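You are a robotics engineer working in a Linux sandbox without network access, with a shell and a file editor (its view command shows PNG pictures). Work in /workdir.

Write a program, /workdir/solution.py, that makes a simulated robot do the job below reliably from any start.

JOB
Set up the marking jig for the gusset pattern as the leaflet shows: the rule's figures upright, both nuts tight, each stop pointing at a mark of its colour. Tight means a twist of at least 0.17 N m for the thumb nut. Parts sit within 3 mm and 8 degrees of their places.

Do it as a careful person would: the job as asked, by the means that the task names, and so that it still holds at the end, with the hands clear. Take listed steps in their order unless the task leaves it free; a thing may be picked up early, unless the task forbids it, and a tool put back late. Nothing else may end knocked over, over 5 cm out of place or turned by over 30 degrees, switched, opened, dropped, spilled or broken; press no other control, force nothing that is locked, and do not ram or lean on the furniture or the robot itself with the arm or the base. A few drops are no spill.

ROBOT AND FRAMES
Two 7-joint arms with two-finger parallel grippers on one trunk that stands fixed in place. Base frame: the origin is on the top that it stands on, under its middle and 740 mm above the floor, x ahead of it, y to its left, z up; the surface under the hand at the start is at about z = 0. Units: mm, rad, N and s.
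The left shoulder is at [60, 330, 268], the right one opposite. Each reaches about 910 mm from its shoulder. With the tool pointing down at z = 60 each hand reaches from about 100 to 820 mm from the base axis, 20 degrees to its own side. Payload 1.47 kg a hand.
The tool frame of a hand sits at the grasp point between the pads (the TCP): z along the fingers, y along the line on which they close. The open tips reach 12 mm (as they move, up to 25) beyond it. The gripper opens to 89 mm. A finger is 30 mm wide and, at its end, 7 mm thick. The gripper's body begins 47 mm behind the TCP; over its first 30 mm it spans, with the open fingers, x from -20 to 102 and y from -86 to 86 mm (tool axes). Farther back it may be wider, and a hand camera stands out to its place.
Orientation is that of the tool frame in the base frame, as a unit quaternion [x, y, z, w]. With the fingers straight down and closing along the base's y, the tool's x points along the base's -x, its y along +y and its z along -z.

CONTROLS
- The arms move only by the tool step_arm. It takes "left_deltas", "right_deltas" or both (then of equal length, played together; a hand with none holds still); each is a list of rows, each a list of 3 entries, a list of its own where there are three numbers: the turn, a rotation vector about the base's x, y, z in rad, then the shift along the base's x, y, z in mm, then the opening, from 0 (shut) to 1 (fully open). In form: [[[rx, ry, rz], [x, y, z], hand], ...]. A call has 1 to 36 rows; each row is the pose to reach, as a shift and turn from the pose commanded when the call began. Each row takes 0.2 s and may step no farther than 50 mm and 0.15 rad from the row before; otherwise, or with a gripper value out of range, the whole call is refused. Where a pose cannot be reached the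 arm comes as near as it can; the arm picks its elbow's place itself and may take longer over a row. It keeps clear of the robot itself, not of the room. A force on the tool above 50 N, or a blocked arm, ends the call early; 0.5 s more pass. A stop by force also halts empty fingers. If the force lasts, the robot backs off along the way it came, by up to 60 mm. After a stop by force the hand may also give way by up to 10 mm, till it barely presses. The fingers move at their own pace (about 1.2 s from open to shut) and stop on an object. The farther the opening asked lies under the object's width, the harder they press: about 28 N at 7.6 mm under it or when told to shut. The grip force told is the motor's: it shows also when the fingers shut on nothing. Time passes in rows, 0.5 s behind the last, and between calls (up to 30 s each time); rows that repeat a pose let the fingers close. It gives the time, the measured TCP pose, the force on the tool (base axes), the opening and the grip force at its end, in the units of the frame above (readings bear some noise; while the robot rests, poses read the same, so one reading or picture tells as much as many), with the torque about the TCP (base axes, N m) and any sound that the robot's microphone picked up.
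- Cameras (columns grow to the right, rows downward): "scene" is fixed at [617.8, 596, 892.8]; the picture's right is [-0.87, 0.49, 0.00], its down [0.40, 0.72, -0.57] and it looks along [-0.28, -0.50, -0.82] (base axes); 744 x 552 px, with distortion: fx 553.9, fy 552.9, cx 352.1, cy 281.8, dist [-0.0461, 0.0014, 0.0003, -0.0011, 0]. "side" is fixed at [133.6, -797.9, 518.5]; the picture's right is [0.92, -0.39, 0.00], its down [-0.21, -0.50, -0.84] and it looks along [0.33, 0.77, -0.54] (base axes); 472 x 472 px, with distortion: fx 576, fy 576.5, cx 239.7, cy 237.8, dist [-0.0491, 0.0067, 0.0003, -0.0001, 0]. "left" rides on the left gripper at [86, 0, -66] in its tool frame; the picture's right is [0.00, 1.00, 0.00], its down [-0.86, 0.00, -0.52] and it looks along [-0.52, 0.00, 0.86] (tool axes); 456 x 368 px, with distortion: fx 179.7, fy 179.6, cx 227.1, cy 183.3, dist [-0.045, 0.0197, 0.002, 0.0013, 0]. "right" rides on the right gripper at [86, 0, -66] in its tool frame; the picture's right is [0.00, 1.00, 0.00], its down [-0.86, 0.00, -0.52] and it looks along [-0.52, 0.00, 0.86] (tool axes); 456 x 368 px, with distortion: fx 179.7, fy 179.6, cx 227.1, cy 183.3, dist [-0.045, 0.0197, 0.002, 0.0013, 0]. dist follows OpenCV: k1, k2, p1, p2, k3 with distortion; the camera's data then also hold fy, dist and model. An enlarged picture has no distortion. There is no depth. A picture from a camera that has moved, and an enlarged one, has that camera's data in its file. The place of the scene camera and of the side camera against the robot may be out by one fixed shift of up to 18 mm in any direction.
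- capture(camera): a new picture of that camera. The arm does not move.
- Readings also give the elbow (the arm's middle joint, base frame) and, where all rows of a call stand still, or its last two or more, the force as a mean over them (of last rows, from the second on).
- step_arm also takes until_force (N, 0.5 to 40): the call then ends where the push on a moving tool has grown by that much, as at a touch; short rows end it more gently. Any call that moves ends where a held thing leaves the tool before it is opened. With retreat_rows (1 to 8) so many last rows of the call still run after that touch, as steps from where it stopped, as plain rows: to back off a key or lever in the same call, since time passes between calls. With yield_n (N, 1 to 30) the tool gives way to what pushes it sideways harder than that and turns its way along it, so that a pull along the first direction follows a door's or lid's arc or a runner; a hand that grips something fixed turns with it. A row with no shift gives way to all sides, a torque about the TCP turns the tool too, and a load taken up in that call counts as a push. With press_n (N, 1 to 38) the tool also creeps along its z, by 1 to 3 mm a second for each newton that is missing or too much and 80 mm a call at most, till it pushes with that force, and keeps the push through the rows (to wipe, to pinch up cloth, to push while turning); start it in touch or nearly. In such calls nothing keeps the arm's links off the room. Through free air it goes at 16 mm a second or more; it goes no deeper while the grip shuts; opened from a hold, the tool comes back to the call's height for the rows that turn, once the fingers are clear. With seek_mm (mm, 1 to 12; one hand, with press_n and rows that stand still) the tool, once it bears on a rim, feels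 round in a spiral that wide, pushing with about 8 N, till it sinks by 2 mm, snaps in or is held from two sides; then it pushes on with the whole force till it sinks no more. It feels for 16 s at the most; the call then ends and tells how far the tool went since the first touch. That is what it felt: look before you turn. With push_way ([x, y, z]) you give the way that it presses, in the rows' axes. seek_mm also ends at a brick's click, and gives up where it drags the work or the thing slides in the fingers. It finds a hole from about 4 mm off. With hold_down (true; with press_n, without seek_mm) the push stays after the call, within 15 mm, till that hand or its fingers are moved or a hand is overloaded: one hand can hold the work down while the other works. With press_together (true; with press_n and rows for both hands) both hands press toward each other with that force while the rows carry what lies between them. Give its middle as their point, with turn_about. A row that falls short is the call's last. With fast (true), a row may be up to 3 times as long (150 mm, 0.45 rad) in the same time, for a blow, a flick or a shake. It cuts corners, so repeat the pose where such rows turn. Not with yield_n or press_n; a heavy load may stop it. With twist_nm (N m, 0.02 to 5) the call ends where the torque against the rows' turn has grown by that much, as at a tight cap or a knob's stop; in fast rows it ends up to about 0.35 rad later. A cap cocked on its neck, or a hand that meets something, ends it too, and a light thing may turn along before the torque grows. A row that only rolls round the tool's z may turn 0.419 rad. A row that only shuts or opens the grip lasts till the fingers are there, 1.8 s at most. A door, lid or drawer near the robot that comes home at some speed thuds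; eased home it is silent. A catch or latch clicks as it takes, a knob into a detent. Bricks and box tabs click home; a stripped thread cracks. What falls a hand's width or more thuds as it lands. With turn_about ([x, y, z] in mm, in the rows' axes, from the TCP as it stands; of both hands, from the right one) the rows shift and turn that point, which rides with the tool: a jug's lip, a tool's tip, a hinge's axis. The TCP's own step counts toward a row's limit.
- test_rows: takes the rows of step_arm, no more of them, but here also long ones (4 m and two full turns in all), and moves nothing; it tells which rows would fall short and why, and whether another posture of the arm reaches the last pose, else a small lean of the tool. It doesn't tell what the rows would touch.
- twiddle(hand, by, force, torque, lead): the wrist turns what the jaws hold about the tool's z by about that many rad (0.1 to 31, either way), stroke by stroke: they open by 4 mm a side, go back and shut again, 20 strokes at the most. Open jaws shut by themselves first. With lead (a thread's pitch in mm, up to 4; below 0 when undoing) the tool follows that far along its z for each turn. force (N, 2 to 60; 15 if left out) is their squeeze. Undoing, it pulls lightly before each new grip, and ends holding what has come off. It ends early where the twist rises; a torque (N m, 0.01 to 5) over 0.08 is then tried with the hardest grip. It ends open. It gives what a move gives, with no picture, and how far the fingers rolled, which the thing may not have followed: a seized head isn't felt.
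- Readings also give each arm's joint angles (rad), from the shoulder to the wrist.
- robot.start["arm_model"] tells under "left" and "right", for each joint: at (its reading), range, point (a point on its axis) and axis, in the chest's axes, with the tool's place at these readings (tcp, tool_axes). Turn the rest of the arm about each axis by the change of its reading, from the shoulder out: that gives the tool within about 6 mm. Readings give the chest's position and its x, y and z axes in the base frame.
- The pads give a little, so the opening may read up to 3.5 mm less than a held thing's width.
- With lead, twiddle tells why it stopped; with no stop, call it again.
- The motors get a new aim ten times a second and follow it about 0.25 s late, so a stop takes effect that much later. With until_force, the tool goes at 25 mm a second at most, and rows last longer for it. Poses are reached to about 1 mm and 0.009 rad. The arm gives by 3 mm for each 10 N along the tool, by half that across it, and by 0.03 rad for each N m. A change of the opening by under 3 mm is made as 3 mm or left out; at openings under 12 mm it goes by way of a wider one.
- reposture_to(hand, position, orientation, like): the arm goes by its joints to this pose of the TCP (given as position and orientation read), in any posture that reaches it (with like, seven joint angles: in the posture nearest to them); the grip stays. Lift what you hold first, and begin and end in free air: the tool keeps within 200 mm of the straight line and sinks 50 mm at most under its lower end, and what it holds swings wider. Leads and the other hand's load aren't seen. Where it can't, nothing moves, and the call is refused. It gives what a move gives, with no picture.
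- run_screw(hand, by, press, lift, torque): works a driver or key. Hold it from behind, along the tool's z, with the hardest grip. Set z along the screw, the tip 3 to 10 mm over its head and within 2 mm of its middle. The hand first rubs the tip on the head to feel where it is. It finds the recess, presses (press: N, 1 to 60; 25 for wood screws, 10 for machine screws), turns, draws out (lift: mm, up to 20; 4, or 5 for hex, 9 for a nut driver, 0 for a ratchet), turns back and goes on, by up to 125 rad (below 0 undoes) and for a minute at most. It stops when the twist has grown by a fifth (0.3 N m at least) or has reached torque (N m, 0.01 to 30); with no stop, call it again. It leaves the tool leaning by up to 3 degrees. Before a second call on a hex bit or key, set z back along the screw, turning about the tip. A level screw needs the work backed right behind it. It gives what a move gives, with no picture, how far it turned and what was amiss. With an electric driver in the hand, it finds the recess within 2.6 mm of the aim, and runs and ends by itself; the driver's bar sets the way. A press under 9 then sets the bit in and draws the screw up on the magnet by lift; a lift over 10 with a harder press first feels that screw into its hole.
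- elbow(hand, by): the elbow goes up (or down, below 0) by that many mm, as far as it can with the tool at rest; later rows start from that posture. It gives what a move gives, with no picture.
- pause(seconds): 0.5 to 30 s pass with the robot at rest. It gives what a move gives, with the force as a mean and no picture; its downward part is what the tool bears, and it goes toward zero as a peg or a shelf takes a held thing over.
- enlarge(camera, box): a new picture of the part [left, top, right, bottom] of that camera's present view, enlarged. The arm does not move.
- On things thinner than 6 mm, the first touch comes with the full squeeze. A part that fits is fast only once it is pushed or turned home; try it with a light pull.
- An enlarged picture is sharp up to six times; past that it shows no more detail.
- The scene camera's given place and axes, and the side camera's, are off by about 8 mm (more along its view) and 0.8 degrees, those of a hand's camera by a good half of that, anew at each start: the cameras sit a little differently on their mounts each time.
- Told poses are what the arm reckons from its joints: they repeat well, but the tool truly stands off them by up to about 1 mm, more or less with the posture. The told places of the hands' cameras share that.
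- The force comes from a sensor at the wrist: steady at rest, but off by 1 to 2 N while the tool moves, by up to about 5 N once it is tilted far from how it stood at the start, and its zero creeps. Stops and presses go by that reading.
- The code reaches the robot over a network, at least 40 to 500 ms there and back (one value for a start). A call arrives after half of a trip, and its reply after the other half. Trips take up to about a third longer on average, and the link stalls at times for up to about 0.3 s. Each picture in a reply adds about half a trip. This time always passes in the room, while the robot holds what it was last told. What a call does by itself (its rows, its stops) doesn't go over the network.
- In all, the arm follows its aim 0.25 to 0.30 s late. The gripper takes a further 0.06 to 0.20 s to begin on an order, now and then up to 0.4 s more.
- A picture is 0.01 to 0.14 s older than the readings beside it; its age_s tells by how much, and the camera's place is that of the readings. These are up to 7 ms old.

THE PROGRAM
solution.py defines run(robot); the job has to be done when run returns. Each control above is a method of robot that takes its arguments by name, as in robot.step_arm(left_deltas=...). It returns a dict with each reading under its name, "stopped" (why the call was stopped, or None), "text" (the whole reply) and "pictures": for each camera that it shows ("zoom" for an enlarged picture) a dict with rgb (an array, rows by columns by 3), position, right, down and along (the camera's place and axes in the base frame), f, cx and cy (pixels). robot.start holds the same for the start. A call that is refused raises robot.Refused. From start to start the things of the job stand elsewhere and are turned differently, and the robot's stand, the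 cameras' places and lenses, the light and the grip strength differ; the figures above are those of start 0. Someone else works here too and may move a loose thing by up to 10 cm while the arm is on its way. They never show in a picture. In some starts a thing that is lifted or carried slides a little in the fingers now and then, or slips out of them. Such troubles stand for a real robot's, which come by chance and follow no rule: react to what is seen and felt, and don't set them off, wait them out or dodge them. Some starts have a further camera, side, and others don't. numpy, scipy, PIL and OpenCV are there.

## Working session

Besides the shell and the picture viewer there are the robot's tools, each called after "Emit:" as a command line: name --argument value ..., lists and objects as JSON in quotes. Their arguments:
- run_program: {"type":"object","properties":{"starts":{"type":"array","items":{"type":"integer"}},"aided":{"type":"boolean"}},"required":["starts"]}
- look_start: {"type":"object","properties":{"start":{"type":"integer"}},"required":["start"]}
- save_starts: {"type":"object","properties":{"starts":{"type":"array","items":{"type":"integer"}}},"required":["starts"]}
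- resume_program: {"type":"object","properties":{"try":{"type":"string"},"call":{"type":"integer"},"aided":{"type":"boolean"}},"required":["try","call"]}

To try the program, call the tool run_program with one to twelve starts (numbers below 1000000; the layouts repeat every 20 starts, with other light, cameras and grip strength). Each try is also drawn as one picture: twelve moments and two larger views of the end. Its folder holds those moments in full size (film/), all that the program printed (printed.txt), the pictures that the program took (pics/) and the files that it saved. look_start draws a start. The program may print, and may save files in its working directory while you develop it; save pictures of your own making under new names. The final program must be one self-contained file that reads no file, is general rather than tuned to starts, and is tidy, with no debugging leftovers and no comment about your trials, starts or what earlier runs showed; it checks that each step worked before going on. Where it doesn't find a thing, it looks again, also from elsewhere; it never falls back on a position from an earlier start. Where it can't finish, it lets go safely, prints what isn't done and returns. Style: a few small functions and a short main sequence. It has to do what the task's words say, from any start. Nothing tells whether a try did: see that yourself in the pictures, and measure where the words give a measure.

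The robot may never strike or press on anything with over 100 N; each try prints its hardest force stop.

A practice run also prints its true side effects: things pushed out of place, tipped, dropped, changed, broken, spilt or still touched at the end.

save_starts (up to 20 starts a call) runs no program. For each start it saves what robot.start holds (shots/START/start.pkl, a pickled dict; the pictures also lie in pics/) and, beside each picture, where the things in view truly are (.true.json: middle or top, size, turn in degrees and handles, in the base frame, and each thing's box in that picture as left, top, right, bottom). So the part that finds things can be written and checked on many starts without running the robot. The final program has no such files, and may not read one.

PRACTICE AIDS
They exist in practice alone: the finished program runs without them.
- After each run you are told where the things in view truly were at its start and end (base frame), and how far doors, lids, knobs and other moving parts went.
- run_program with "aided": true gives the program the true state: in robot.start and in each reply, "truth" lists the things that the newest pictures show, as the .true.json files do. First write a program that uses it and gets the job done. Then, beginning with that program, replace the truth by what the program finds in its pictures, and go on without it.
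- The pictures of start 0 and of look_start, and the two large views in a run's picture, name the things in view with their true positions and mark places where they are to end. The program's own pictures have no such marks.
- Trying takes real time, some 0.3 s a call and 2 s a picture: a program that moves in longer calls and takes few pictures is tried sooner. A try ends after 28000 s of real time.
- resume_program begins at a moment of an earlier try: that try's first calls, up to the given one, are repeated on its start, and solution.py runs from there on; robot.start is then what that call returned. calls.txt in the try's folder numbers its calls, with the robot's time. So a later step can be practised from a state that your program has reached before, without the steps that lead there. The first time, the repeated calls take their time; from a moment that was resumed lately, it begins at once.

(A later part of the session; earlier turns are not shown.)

```bash
cd /workdir; cat runs/015_start0/dev.txt | cut -c1-190 | sed 's/  */ /g' | head -175
```

```text
[ 32 54] camera right True [399.4 19.8 0. ] yaw-90.1 up0.0 [ 4.5 -0.8 -3.4]
[ 48 90] camera left True [400. 20.1 0. ] yaw-90.0 up0.0 [-0.4 3.5 4.9]
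[ 75 118] locate rule at [414. 372. 23.] m0.82 [413.7 371.4 21.1] yaw-8.5 up0.0 1.3s | err [-0.3 0.4 -0.4] tyaw -9.0 ttilt 0
[ 75 118] locate pattern at [427. 449. 22.] m0.81 [425.6 448.3 21.9] yaw-8.5 up0.0 1.8s | err [0.6 0.3 0.9] tyaw -9.0 ttilt 0
[ 75 118] locate pencil at [296. 331. 61.] m0.82 [296.2 328.2 5.5] yaw-13.4 up0.0 2.3s | err [ 0.2 0.2 -1.5] tyaw -99.0 ttilt 0
[ 75 118] locate fence at [391. 315. 20.] m0.94 [385.1 315. 21.3] yaw81.6 up0.0 1.2s | err [0.1 0. 0.2] tyaw -99.0 ttilt 0
[ 75 118] locate weight at [475. 302. 20.] m0.18 [464.1 302.5 19.2] yaw164.8 up73.5 3.1s | no truth near
[ 75 118] locate yellow stop at [475. 302. 20.] m0.53 [476.2 297.4 12.2] yaw116.4 up26.0 4.4s | no truth near
[ 75 118] locate nut at [475. 302. 20.] m0.88 [474.1 301.7 12.5] yaw-133.4 up0.0 0.8s | err [ 0.1 0.7 -0.6] tyaw -99.0 ttilt 0
[ 75 118] locate weight at [532. 293. 20.] m0.20 [527.6 304.5 20.5] yaw92.0 up58.0 2.8s | no truth near
[ 75 118] locate yellow stop at [532. 293. 20.] m0.53 [533.4 292.3 14.6] yaw-108.0 up15.0 4.1s | no truth near
[ 75 118] locate nut at [532. 293. 20.] m0.89 [531.3 293.1 12.7] yaw-131.2 up0.0 0.6s | no truth near
[ 118 175] locate try square at [ 262. -281. 20.] m0.83 [ 252.7 -262.5 8.2] yaw-126.9 up0.0 3.0s | err [-0.4 0.6 0.5] tyaw -127.0 ttilt 0
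[ 118 175] locate weight at [ 249. -348. 20.] m0.88 [ 248.8 -348. 7.8] yaw-1.2 up0.0 0.7s | err [-1.2 0. 1. ] tyaw -103.0 ttilt 0
[ 118 175] locate weight at [ 345. -285. 20.] m0.89 [ 346. -285. 7.6] yaw-74.3 up0.0 0.8s | err [-1. -0. 0.7] tyaw -66.0 ttilt 0
[ 118 175] locate yellow stop at [ 439. -373. 20.] m0.90 [ 433.9 -370.8 15. ] yaw-131.5 up90.0 0.8s | err [-1.5 0.3 0. ] tyaw 145.0 ttilt 90
[ 118 175] locate yellow stop at [ 528. -255. 20.] m0.89 [ 522.8 -256.2 18.9] yaw-72.5 up0.0 1.1s | err [-0.5 -0.6 -0.2] tyaw -72.0 ttilt 0
[ 118 175] locate red stop at [ 511. -404. 20.] m0.88 [ 515.4 -404.5 17.4] yaw176.6 up41.9 0.9s | err [-1. 0.2 -0.7] tyaw 177.0 ttilt 42
[ 118 175] locate red stop at [ 421. -288. 20.] m0.91 [ 416.8 -289.7 21.4] yaw-93.3 up0.0 0.8s | err [-0.7 -0.4 0.3] tyaw -93.0 ttilt 0
[ 118 175] locate red stop at [ 500. -292. 20.] m0.87 [ 492.6 -293.6 21.2] yaw-93.3 up0.0 1.1s | err [-0.9 -0.4 0.1] tyaw -93.0 ttilt 0
[ 118 175] locate blue stop at [ 527. -346. 20.] m0.88 [ 519.7 -347. 19.2] yaw142.5 up0.0 1.2s | err [-1.6 -0.4 0.1] tyaw 143.0 ttilt 0
[ 118 175] locate blue stop at [ 423. -236. 20.] m0.87 [ 419.5 -239.7 21.3] yaw-93.5 up0.0 0.9s | err [-1. -0.4 0.2] tyaw -93.0 ttilt 0
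[ 118 175] searched; missing [] leaflet [545. 55. 0.] yaw-3.5 up0.0 trays ['[416.8 389.5 0. ] yaw-8.8 up0.0', '[ 378.1 -312.5 0. ] yaw-3.0 up0.0']
[ 124 201] LEG rule left from [413.7 371.4 21.1] yaw-8.5 up0.0 w30.0/41 gc-0.0 lean0>0 str 0.1 0.1 tight 0.3 0.1 SEAT [423. 20.1 20. ] yaw-90.0 up0.0 0.3s
[ 127 206] see rule m0.82 d[-0.1 -0.1 -0. ] a0.1 [413.6 371.3 21. ] yaw-8.6 up0.0 | err [-0.4 0.3 -0.5] tyaw -9.0 ttilt 0
[ 129 211] see rule m0.82 d[-0.1 -0.3 0. ] a0.0 [413.5 371. 21.1] yaw-8.6 up0.0 | err [-0.5 0. -0.4] tyaw -9.0 ttilt 0
[ 131 218] grip 28.0 -> 30.0 16.4N F[0.1 0. 0.3] at [413.5 371. 44.6] q[ 1.4 -0.3 -1.7 2.6 -0.6 0.6 0.2]
[ 135 226] see rule m0.82 d[-0.2 -1.1 -0.3] a0.5 [422.5 19.8 59. ] yaw-90.3 up0.4 | err [-0.5 -1.2 -0.5] tyaw -90.0 ttilt 0
[ 135 226] jig d[-0.5 -0. 0. ] a0.10
[ 137 228] see rule m0.85 d[-0. 0.1 -0.1] a0.1 [422.3 19.2 41.4] yaw-90.4 up0.2 | err [ 0.3 -0.8 -0.1] tyaw -90.0 ttilt 0
[ 137 228] jig d[ 0.4 -0.3 0. ] a0.04
[ 139 230] see rule m0.86 d[-0. -0. 0.] a0.0 [422.7 20.4 41.2] yaw-89.9 up0.2 | err [-0.3 -0.6 -0.3] tyaw -90.0 ttilt 0
[ 139 230] jig d[-0.1 0.3 -0. ] a0.02
[ 141 231] see rule m0.84 d[ 0. 0. -0.] a0.0 [423.5 19.8 40.9] yaw-89.9 up0.2 | err [-0.5 -0.2 -0.6] tyaw -90.0 ttilt 0
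[ 141 231] jig d[-0.1 -0. 0. ] a0.02
[ 143 237] stop step_arm left stopped in row 15 (left hand): the force on the tool changed by as much as was asked; the commanded pose now l [423.2, 21.3, 45.3] [-0.3, -0.3, 0.4] 
[ 144 238] feel short 2.8 at [423.2 21.3 45.3] F[ 0. -0.2 0.4]
[ 145 240] grip 41.0 -> 41.6 0.1N F[-0.1 0.2 0.1] at [423.2 21.3 45.3] q[ 1.6 0.5 -0.9 2.2 0.6 0.7 -1.3]
[ 148 244] see rule m0.81 d[ 0.7 -0.7 0.4] a0.4 [423.4 19.2 20.5] yaw-90.2 up0.5 | err [ 0.4 -1.8 -0. ] tyaw -90.0 ttilt 0
[ 148 244] PLACED rule off 1.6
[ 150 244] LEG nut left from [474.1 301.7 12.5] yaw121.6 up0.0 w24.0/35 gc-0.0 lean0>0 str 0.0 0.0 tight 0.3 0.0 SEAT [423.1 187.9 29.4] yaw179.9 up0.1 1.3s
[ 153 250] see nut m0.91 d[-0.1 -0.4 0.1] a0.1 [474. 301.3 12.6] yaw121.6 up0.1 | err [ 0. 0.3 -0.4] tyaw -99.0 ttilt 0
[ 155 254] see nut m0.92 d[-0.1 -0.1 -0.1] a0.1 [473.9 301.1 12.5] yaw121.7 up0.2 | err [-0.1 0.2 -0.5] tyaw -99.0 ttilt 0
[ 157 261] grip 16.0 -> 24.0 27.4N F[-0.2 0. 0.2] at [473.9 301.2 40.8] q[ 2.1 -0.4 -2.1 2.4 -0.6 0.6 -0.5]
[ 161 267] see nut m0.87 d[-0.1 -0.4 0.6] a0.6 [422.8 187.7 60.9] yaw179.8 up0.4 | err [-0.2 -0.3 -0.1] tyaw -40.0 ttilt 0
[ 162 267] jig d[ 0.2 -0.4 -0.2] a0.14
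[ 164 270] see nut m0.89 d[ 0.1 -0.1 0.2] a0.1 [423.1 187.6 40.9] yaw-179.7 up0.4 | err [ 1.1 -1.4 -0.2] tyaw -40.0 ttilt 1
[ 165 270] jig d[ 0.2 -0.2 -0.3] a0.07
[ 166 273] stop step_arm left stopped in row 10 (left hand): the force on the tool changed by as much as was asked; the commanded pose now l [422.4, 187.8, 56.6] [-0.8, 0.2, 0.6] 
[ 167 275] feel short 1.9 at [422.4 187.7 56.6] F[-0.8 0. 0.8]
[ 168 276] grip 35.0 -> 34.8 0.1N F[-0.1 0.3 0.1] at [422.4 187.7 56.6] q[ 1.5 0.2 -1.1 2.5 0.3 0.5 0.2]
[ 171 280] see nut m0.82 d[-0.3 0.3 0.1] a0.3 [422.6 187.8 28.9] yaw-179.9 up0.2 | err [ 0.6 -0.2 -0.2] tyaw -39.0 ttilt 0
[ 171 280] PLACED nut off 0.5
[ 172 280] STROKES left 2.62
[ 175 285] see nut m0.74 d[-0.1 0.4 0. ] a0.0 [422.8 187.8 28.8] yaw-89.9 up0.1 | err [ 0.8 -0.2 -0.3] tyaw -39.0 ttilt 0
[ 177 289] see nut m0.81 d[ 0.1 -0. 0. ] a0.0 [422.9 187.8 28.8] yaw-89.9 up0.1 | err [ 1. -0.2 -0.3] tyaw -39.0 ttilt 0
[ 181 305] stroke 2.6 False z51.4
[ 184 320] stroke 2.6 False z51.4
[ 187 334] stroke 2.6 False z51.0
[ 190 349] stroke 2.6 False z51.9
[ 193 364] stroke 2.6 False z51.0
[ 196 378] stroke 2.6 False z51.3
[ 199 393] stroke 2.6 False z50.8
[ 202 408] stroke 2.6 False z50.7
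[ 205 422] stroke 2.6 False z51.7
[ 208 437] stroke 2.6 False z51.7
[ 211 452] stroke 2.6 False z51.4
[ 214 467] stroke 2.6 False z51.3
[ 217 481] stroke 2.6 False z51.1
[ 220 496] stroke 2.6 False z50.8
[ 222 515] stop twiddle left the twist at the wrist rose to the torque asked for [422.4, 188.2, 50.7] [0.0, 0.2, 0.0] 
[ 223 516] stroke 2.6 True z50.7
[ 226 535] stroke 0.7 False z50.9
[ 227 536] grip 36.0 -> 35.6 0.0N F[ 0. -0.1 -0.2] at [422.6 188.1 50.9] q[ 0.2 0.1 0.1 2.5 -0. 0.5 0.6]
[ 230 540] see nut m0.79 d[0.1 0.4 1.5] a0.1 [423. 187.9 24.2] yaw-89.9 up0.0 | err [ 1. -0.1 1.2] tyaw -49.0 ttilt 0
[ 232 540] LEG nut left from [531.3 293.1 12.7] yaw-116.2 up0.0 w24.0/35 gc-0.0 lean0>0 str 0.0 0.0 tight 0.3 0.0 SEAT [ 423.5 -148.6 28.3] yaw-149.9 up0.1 0.6s
[ 235 546] see nut m0.88 d[ 0.6 -0.4 0.3] a0.1 [531.9 292.7 13. ] yaw-116.0 up0.1 | no truth near
[ 237 550] see nut m0.90 d[ 0.2 -0. 0.4] a0.1 [532.1 292.7 13.5] yaw-116.0 up0.2 | no truth near
[ 239 556] grip 16.0 -> 24.0 19.7N F[-0.1 -0.1 0.4] at [532.1 292.6 41.7] q[ 0.1 0.3 0. 2.2 -0. 0.6 1.2]
[ 243 563] see nut m0.89 d[ 0.4 -0.1 -0.4] a0.1 [ 423.5 -148.3 59.1] yaw-149.9 up0.2 | no truth near
[ 244 563] jig d[-0.4 0.2 0.8] a0.06
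[ 246 566] see nut m0.90 d[-0.1 -0.2 -0.2] a0.0 [ 423.4 -149. 41.1] yaw-150.0 up0.4 | no truth near
[ 247 566] jig d[ 0.2 -0. 0.1] a0.05
[ 248 569] stop step_arm left stopped in row 9 (left hand): the force on the tool changed by as much as was asked; the commanded pose now li [422.8, -147.9, 58.3] [-0.2, 0.2, 0.3] 
[ 249 571] feel short 1.7 at [ 422.8 -147.9 58.3] F[-0.1 0.1 0.3]
[ 250 572] grip 35.0 -> 34.8 0.1N F[-0.1 -0.1 0.1] at [ 422.8 -147.9 58.3] q[ 0.7 0.6 0.3 1.7 -0.2 0.9 1.6]
[ 253 576] see nut m0.84 d[-0.3 0.2 0.2] a0.3 [ 423.1 -148.2 29.5] yaw-149.8 up0.3 | no truth near
[ 253 576] PLACED nut off 0.4
[ 254 576] STROKES left 2.62
[ 257 579] see nut m0.84 d[-0.4 0.1 0. ] a0.0 [ 423.1 -148.3 29.3] yaw-89.9 up0.1 | no truth near
[ 259 584] see nut m0.86 d[ 0.1 -0. -0. ] a0.0 [ 423.2 -148.3 29.3] yaw-89.9 up0.1 | no truth near
[ 263 599] stroke 2.6 False z51.2
[ 266 614] stroke 2.6 False z52.6
[ 269 628] stroke 2.6 False z51.3
[ 272 643] stroke 2.6 False z52.3
[ 275 658] stroke 2.6 False z52.1
[ 278 673] stroke 2.6 False z51.3
[ 281 687] stroke 2.6 False z51.6
[ 284 702] stroke 2.6 False z51.9
[ 287 717] stroke 2.6 False z51.8
[ 290 731] stroke 2.6 False z51.4
[ 293 746] stroke 2.6 False z52.1
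[ 296 761] stroke 2.6 False z51.5
[ 299 776] stroke 2.6 False z52.3
[ 302 790] stroke 2.6 False z51.3
[ 305 806] stroke 2.6 False z52.5
[ 307 825] stop twiddle left the twist at the wrist rose to the torque asked for [423.1, -148.3, 51.9] [-0.2, -0.2, -0.1] 
[ 308 826] stroke 2.6 True z51.9
[ 311 844] stroke 0.7 False z51.7
[ 312 846] grip 36.0 -> 36.0 0.1N F[-0.2 -0.1 0. ] at [ 423.9 -148.3 51.7] q[ 0.8 0.7 0.2 1.7 -0.1 0.8 0.7]
[ 315 850] see nut m0.79 d[0.1 0.1 1.9] a0.1 [ 423.5 -148.3 25.2] yaw-89.9 up0.0 | no truth near
[ 317 850] LEG fence left from [385.1 315. 21.3] yaw-98.4 up0.0 w55.5/66 gc0.4 lean0>0 str 0.2 0.1 tight 0.3 0.0 SEAT [359.8 184.5 20.7] yaw90.1 up0.1 0.8s
[ 320 856] see fence m0.86 d[ 0.5 -0.3 -0.6] a0.2 [385.6 314.8 20.7] yaw-98.5 up0.1 | err [ 0.6 -0.2 -0.3] tyaw -99.0 ttilt 0
[ 322 861] see fence m0.84 d[-0.1 -0.7 -0.5] a0.7 [385.5 314.1 20.2] yaw-98.3 up0.6 | err [ 0.5 -1. -0.8] tyaw -99.0 ttilt 0
[ 324 868] grip 47.5 -> 56.0 27.4N F[-0.4 0.2 0.1] at [385.5 313.8 45.5] q[ 0.3 -0.1 -0.2 2.8 -0.1 0.5 1.5]
[ 328 877] see fence m0.88 d[-0.2 0.6 -0.1] a2.3 [359.4 184.6 58.1] yaw90.1 up2.9 | err [ 0.5 0.4 -0.9] tyaw 90.0 ttilt 1
[ 329 877] jig d[-0.4 0.3 -0.3] a0.03
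[ 331 879] see fence m0.82 d[ 0.2 0.7 -1. ] a0.4 [359.4 185.7 37.3] yaw90.2 up0.2 | err [ 0.4 1.7 -1.8] tyaw 90.0 ttilt 2
[ 332 879] jig d[-0.2 0.2 0.1] a0.04
[ 334 881] see fence m0.80 d[ 0. -0.8 0.2] a4.4 [359.2 183.7 38.4] yaw90.2 up4.2 | err [ 0.2 0.9 -1.6] tyaw 90.0 ttilt 2
[ 335 881] jig d[-0.1 -0.3 -0.1] a0.09
[ 337 884] see fence m0.80 d[-0.2 -0.5 0.5] a0.1 [359.5 185.1 38.8] yaw89.7 up0.2 | err [ 0.5 1.1 -0.2] tyaw 90.0 ttilt 2
[ 338 884] jig d[ 0. 0.4 -0. ] a0.04
[ 339 888] stop step_arm left stopped in row 9 (left hand): the force on the tool changed by as much as was asked; the commanded pose now li [360.2, 184.4, 54.3] [-0.2, 0.4, -0.3] 
[ 340 889] feel short 10.0 at [360.3 184.4 54.4] F[-0.3 0.4 -0.4]
[ 342 890] see fence m0.87 d[ 0.2 1.2 -0.7] a3.2 [359.4 185.6 44.3] yaw90.2 up3.2 | err [ 0.4 1.5 -1.8] tyaw 90.0 ttilt 2
[ 343 890] jig d[ 0.2 0. -0.1] a0.04
[ 345 893] see fence m0.82 d[ 0.1 0.3 -0.2] a1.6 [359.7 186.2 38.5] yaw90.2 up1.8 | err [ 0.7 2.1 -1.6] tyaw 90.0 ttilt 1
[ 346 893] jig d[-0.2 -0.2 0.2] a0.04
[ 348 895] see fence m0.80 d[-0.1 -1. 0.5] a4.8 [359.5 183.2 38.1] yaw89.8 up4.9 | err [ 0.5 0.4 -1. ] tyaw 90.0 ttilt 3
[ 349 895] jig d[ 0.1 -0.2 -0.1] a0.01
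[ 351 897] see fence m0.81 d[-0.2 -0.5 0.5] a0.1 [359.6 184.8 39.5] yaw89.8 up0.1 | err [ 0.6 0.8 -0.5] tyaw 90.0 ttilt 2
[ 352 897] jig d[ 0.1 0.2 -0. ] a0.04
[ 353 903] stop step_arm left stopped in row 14 (left hand): the force on the tool changed by as much as was asked; the commanded pose now l [359.5, 184.6, 45.0] [0.1, 0.1, 0.2] 
[ 354 904] feel short 0.8 at [359.5 184.6 45. ] F[-0.2 -0.1 0. ]
[ 355 906] grip 66.5 -> 66.8 0.0N F[-0.3 0.1 -0.1] at [359.5 184.6 45. ] q[ 0.8 -0.1 -0.4 2.7 -0.1 0.5 -1. ]
[ 358 909] see fence m0.98 d[-0.4 -0.3 -0.3] a0.2 [359.1 184.8 20. ] yaw90.0 up0.3 | err [ 0.1 -0.2 -0.1] tyaw 90.0 ttilt 0
[ 358 909] PLACED fence off 0.6
[ 360 909] LEG pattern left from [425.6 448.3 21.9] yaw-8.5 up0.0 w58.0/69 gc-0.0 lean0>0 str 0.0 0.0 tight 0.0 0.3 SEAT [376.6 20.1 20.1] yaw-90.0 up0.1 0.3s
[ 363 915] see pattern m0.87 d[ 1.1 -0. 0.2] a0.1 [426.7 448.2 22.1] yaw-8.6 up0.1 | err [1.7 0.2 1.1] tyaw -9.0 ttilt 0
[ 365 920] see pattern m0.86 d[ 0.4 -0.3 -0.3] a0.1 [427. 447.9 21.8] yaw-8.6 up0.1 | err [ 2. -0.1 0.8] tyaw -9.0 ttilt 0
[ 367 926] grip 56.5 -> 58.0 18.1N F[-0.5 0.1 0.9] at [427.1 447.9 41.9] q[ 0.3 0.1 -0.6 2.6 0.1 0.5 -0.6]
[ 371 934] see pattern m0.84 d[-0.3 0.8 -1. ] a0.5 [375.9 20.7 52.5] yaw-90.0 up0.3 | err [-0.1 -1.3 0.5] tyaw -90.0 ttilt 0
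[ 371 934] jig d[-0.1 -0.3 0.3] a0.05
[ 373 936] see pattern m0.85 d[-0.1 0.1 -0.1] a0.0 [376.4 20. 33.8] yaw-90.0 up0.3 | err [-0.6 -1.1 -0.2] tyaw -90.0 ttilt 0
[ 373 936] jig d[-0.1 0.1 -0.2] a0.01
[ 374 940] stop step_arm left stopped in row 10 (left hand): the force on the tool changed by as much as was asked; the commanded pose now l [376.7, 18.6, 45.0] [-0.8, 0.6, 0.9] 
[ 375 941] feel short 5.2 at [376.8 18.5 45. ] F[-0.7 0.4 0.5]
[ 376 943] grip 69.0 -> 69.2 0.1N F[-0.5 0.1 -0.1] at [376.8 18.5 45. ] q[ 0.9 0.2 -0.2 2.3 0.1 0.6 -0.9]
[ 379 946] see pattern m0.85 d[0.5 0.9 0.2] a0.2 [376.9 20.8 20.4] yaw-90.1 up0.1 | err [-0.1 0.8 0.4] tyaw -90.0 ttilt 0
[ 379 946] PLACED pattern off 1.1
[ 383 951] marks {'red stop': array([1., 4., 7.]), 'yellow stop': array([2., 9.]), 'blue stop': array([ 6., 11.])}
[ 385 951] LEG red stop left from [ 416.8 -289.7 21.4] yaw-93.3 up0.0 w19.5/30 gc0.3 lean10>10 str 0.0 0.0 tight 0.3 0.0 SEAT [451.5 146.9 20.4] yaw-90.0 up0.1 1.2s
[ 388 958] see red stop m0.95 d[ 0.9 0. -0.1] a0.6 [ 417.7 -289.7 21.3] yaw-92.8 up0.2 | err [ 0.2 -0.4 0.2] tyaw -93.0 ttilt 0
[ 390 963] see red stop m0.95 d[-0.2 0.1 -0.5] a0.2 [ 417.5 -289.6 20.8] yaw-92.7 up0.3 | err [-0. -0.4 -0.3] tyaw -93.0 ttilt 0
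[ 392 969] grip 11.5 -> 20.0 27.8N F[-0.2 0.1 0.2] at [ 417.8 -285.4 58.6] q[ 1. 0.9 0.1 1.2 0.1 0.9 -0.6]
[ 396 976] see red stop m0.90 d[-0.3 1.2 -0.7] a0.2 [451.2 147.3 56.2] yaw-90.3 up0.4 | err [-0.3 0.3 -0.9] tyaw -90.0 ttilt 1
[ 397 976] jig d[ 0.3 -0. -0.3] a0.07
[ 399 979] see red stop m0.90 d[-0. 0.3 -0.6] a0.4 [451.4 147.2 38. ] yaw-89.7 up0.6 | err [-0.1 0.2 -1.1] tyaw -90.0 ttilt 0
[ 400 979] jig d[-0. -0.3 0.1] a0.02
[ 402 981] see red stop m0.91 d[ 0. 0.1 -0.3] a0.2 [451.2 147.1 37.7] yaw-90.1 up0.2 | err [-0.3 0.1 -1.4] tyaw -90.0 ttilt 1
[ 403 981] jig d[ 0.1 0.2 -0. ] a0.02
[ 404 985] stop step_arm left stopped in row 9 (left hand): the force on the tool changed by as much as was asked; the commanded pose now li [451.9, 149.6, 67.3] [-0.4, 0.1, 0.0] 
[ 405 986] feel short 9.2 at [451.9 149.6 67.2] F[-0.4 0. -0.1]
[ 407 988] see red stop m0.91 d[-0. 0.1 -0. ] a0.1 [451.6 146.8 44.8] yaw-89.7 up0.2 | err [ 0.1 0.8 -1.2] tyaw -90.0 ttilt 1
[ 408 988] jig d[-0.1 0.2 -0. ] a0.01
[ 410 990] see red stop m0.90 d[-0. 0. -0.1] a0.1 [451.5 146.3 38. ] yaw-89.9 up0.1 | err [ 0. 1.3 -2.1] tyaw -90.0 ttilt 1
[ 411 990] jig d[ 0.1 -0. -0.1] a0.01
[ 413 996] grip 30.5 -> 30.0 0.1N F[-0.3 0. -0.1] at [452. 149.1 58. ] q[ 0.4 0.2 -0. 2.4 0.3 0.5 -1.5]
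[ 416 1000] see red stop m0.96 d[-0.2 -0.3 -0. ] a0.2 [451.4 146.7 20. ] yaw-89.9 up0.1 | err [-0.1 -0.3 -0.1] tyaw -90.0 ttilt 0
[ 416 1000] PLACED red stop off 0.4
[ 422 1010] LEG red stop right from [ 492.6 -293.6 21.2] yaw-93.3 up0.0 w19.5/30 gc0.0 lean0>0 str 0.1 0.1 tight 0.5 0.0 SEAT [451.7 70.8 19.9] yaw-90.0 up0.1 0.3s
[ 425 1017] see red stop m0.96 d[ 1.1 -0.1 -0.2] a0.3 [ 493.8 -293.7 21. ] yaw-93.0 up0.1 | err [ 0.2 -0.5 -0.1] tyaw -93.0 ttilt 0
[ 427 1022] see red stop m0.95 d[ 0.2 -0.1 -0.2] a0.3 [ 494. -293.8 20.8] yaw-93.0 up0.4 | err [ 0.5 -0.6 -0.3] tyaw -93.0 ttilt 0
[ 429 1028] grip 11.5 -> 20.0 22.1N F[ 1. -0.1 0.3] at [ 494.2 -293.7 57.3] q[ 1.9 -0.7 -1.8 2.3 -0.9 0.9 -0.8]
```

View /workdir/runs/015_start0/film.png

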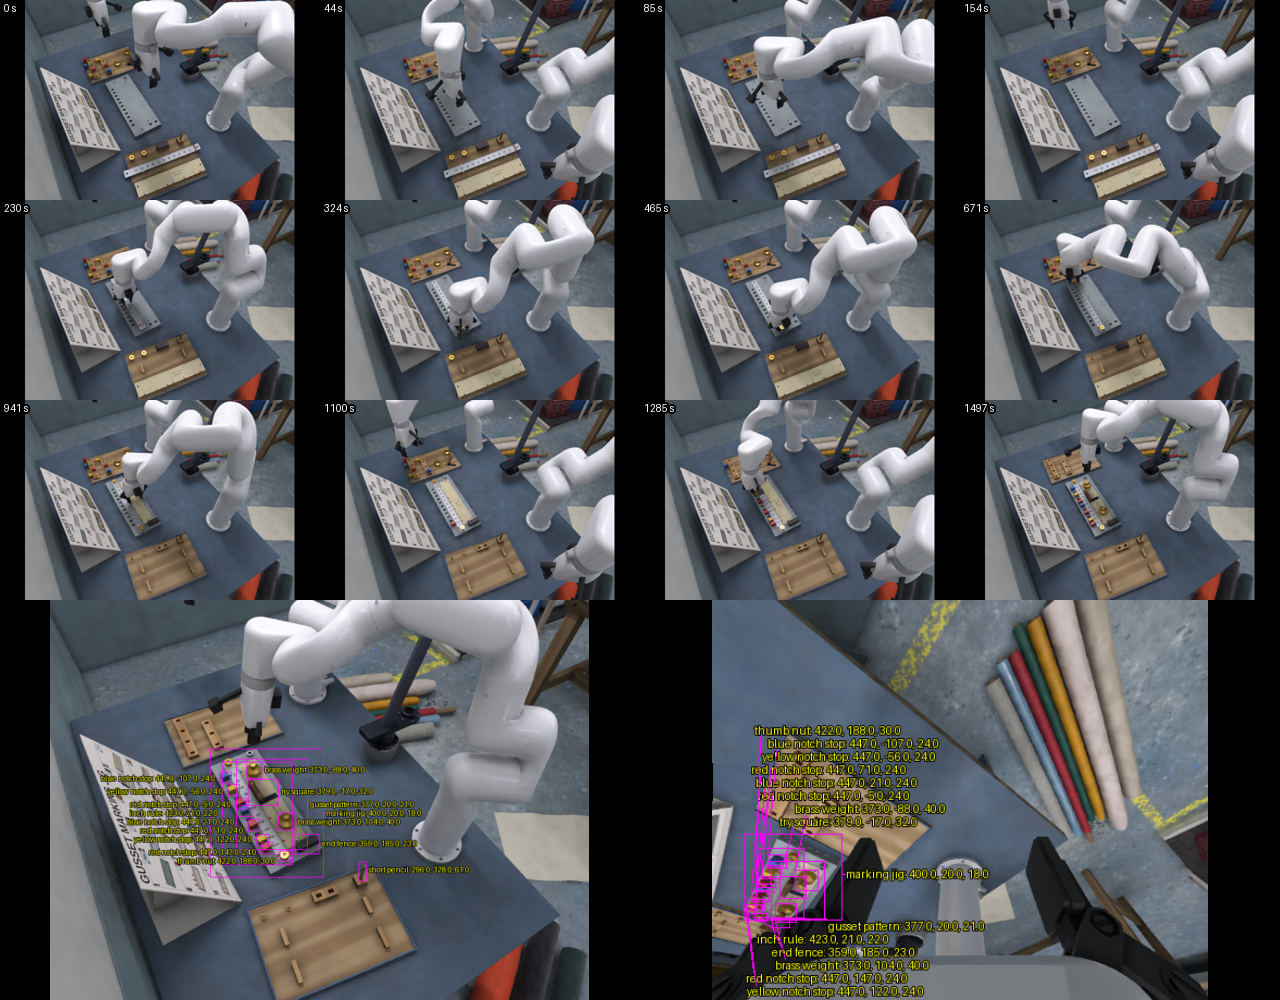

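```bash
cd /workdir; wc src/*.py; ls runs | tail -20
```

```text
  205   919  7400 src/a_geom.py
  152  1247  7890 src/b_shapes.py
   87   424  3849 src/c_view.py
  114   825  6319 src/d_fit.py
  211  1471 11257 src/d_search.py
  194  1063  8976 src/e_arm.py
  255  1514 11909 src/f_bench.py
  178  1162  8726 src/g_plan.py
  261  1456 11914 src/h_work.py
   78   654  5690 src/z_dev.py
 1735 10735 83930 total
009_start2
009_start3
009_start4
009_start5
009_start6
009_start7
009_start8
010_start0
011_start0
011_start10
011_start11
011_start3
012_start10
012_start3
013_start10
013_start14
013_start3
014_start0
014_start15
015_start0
```

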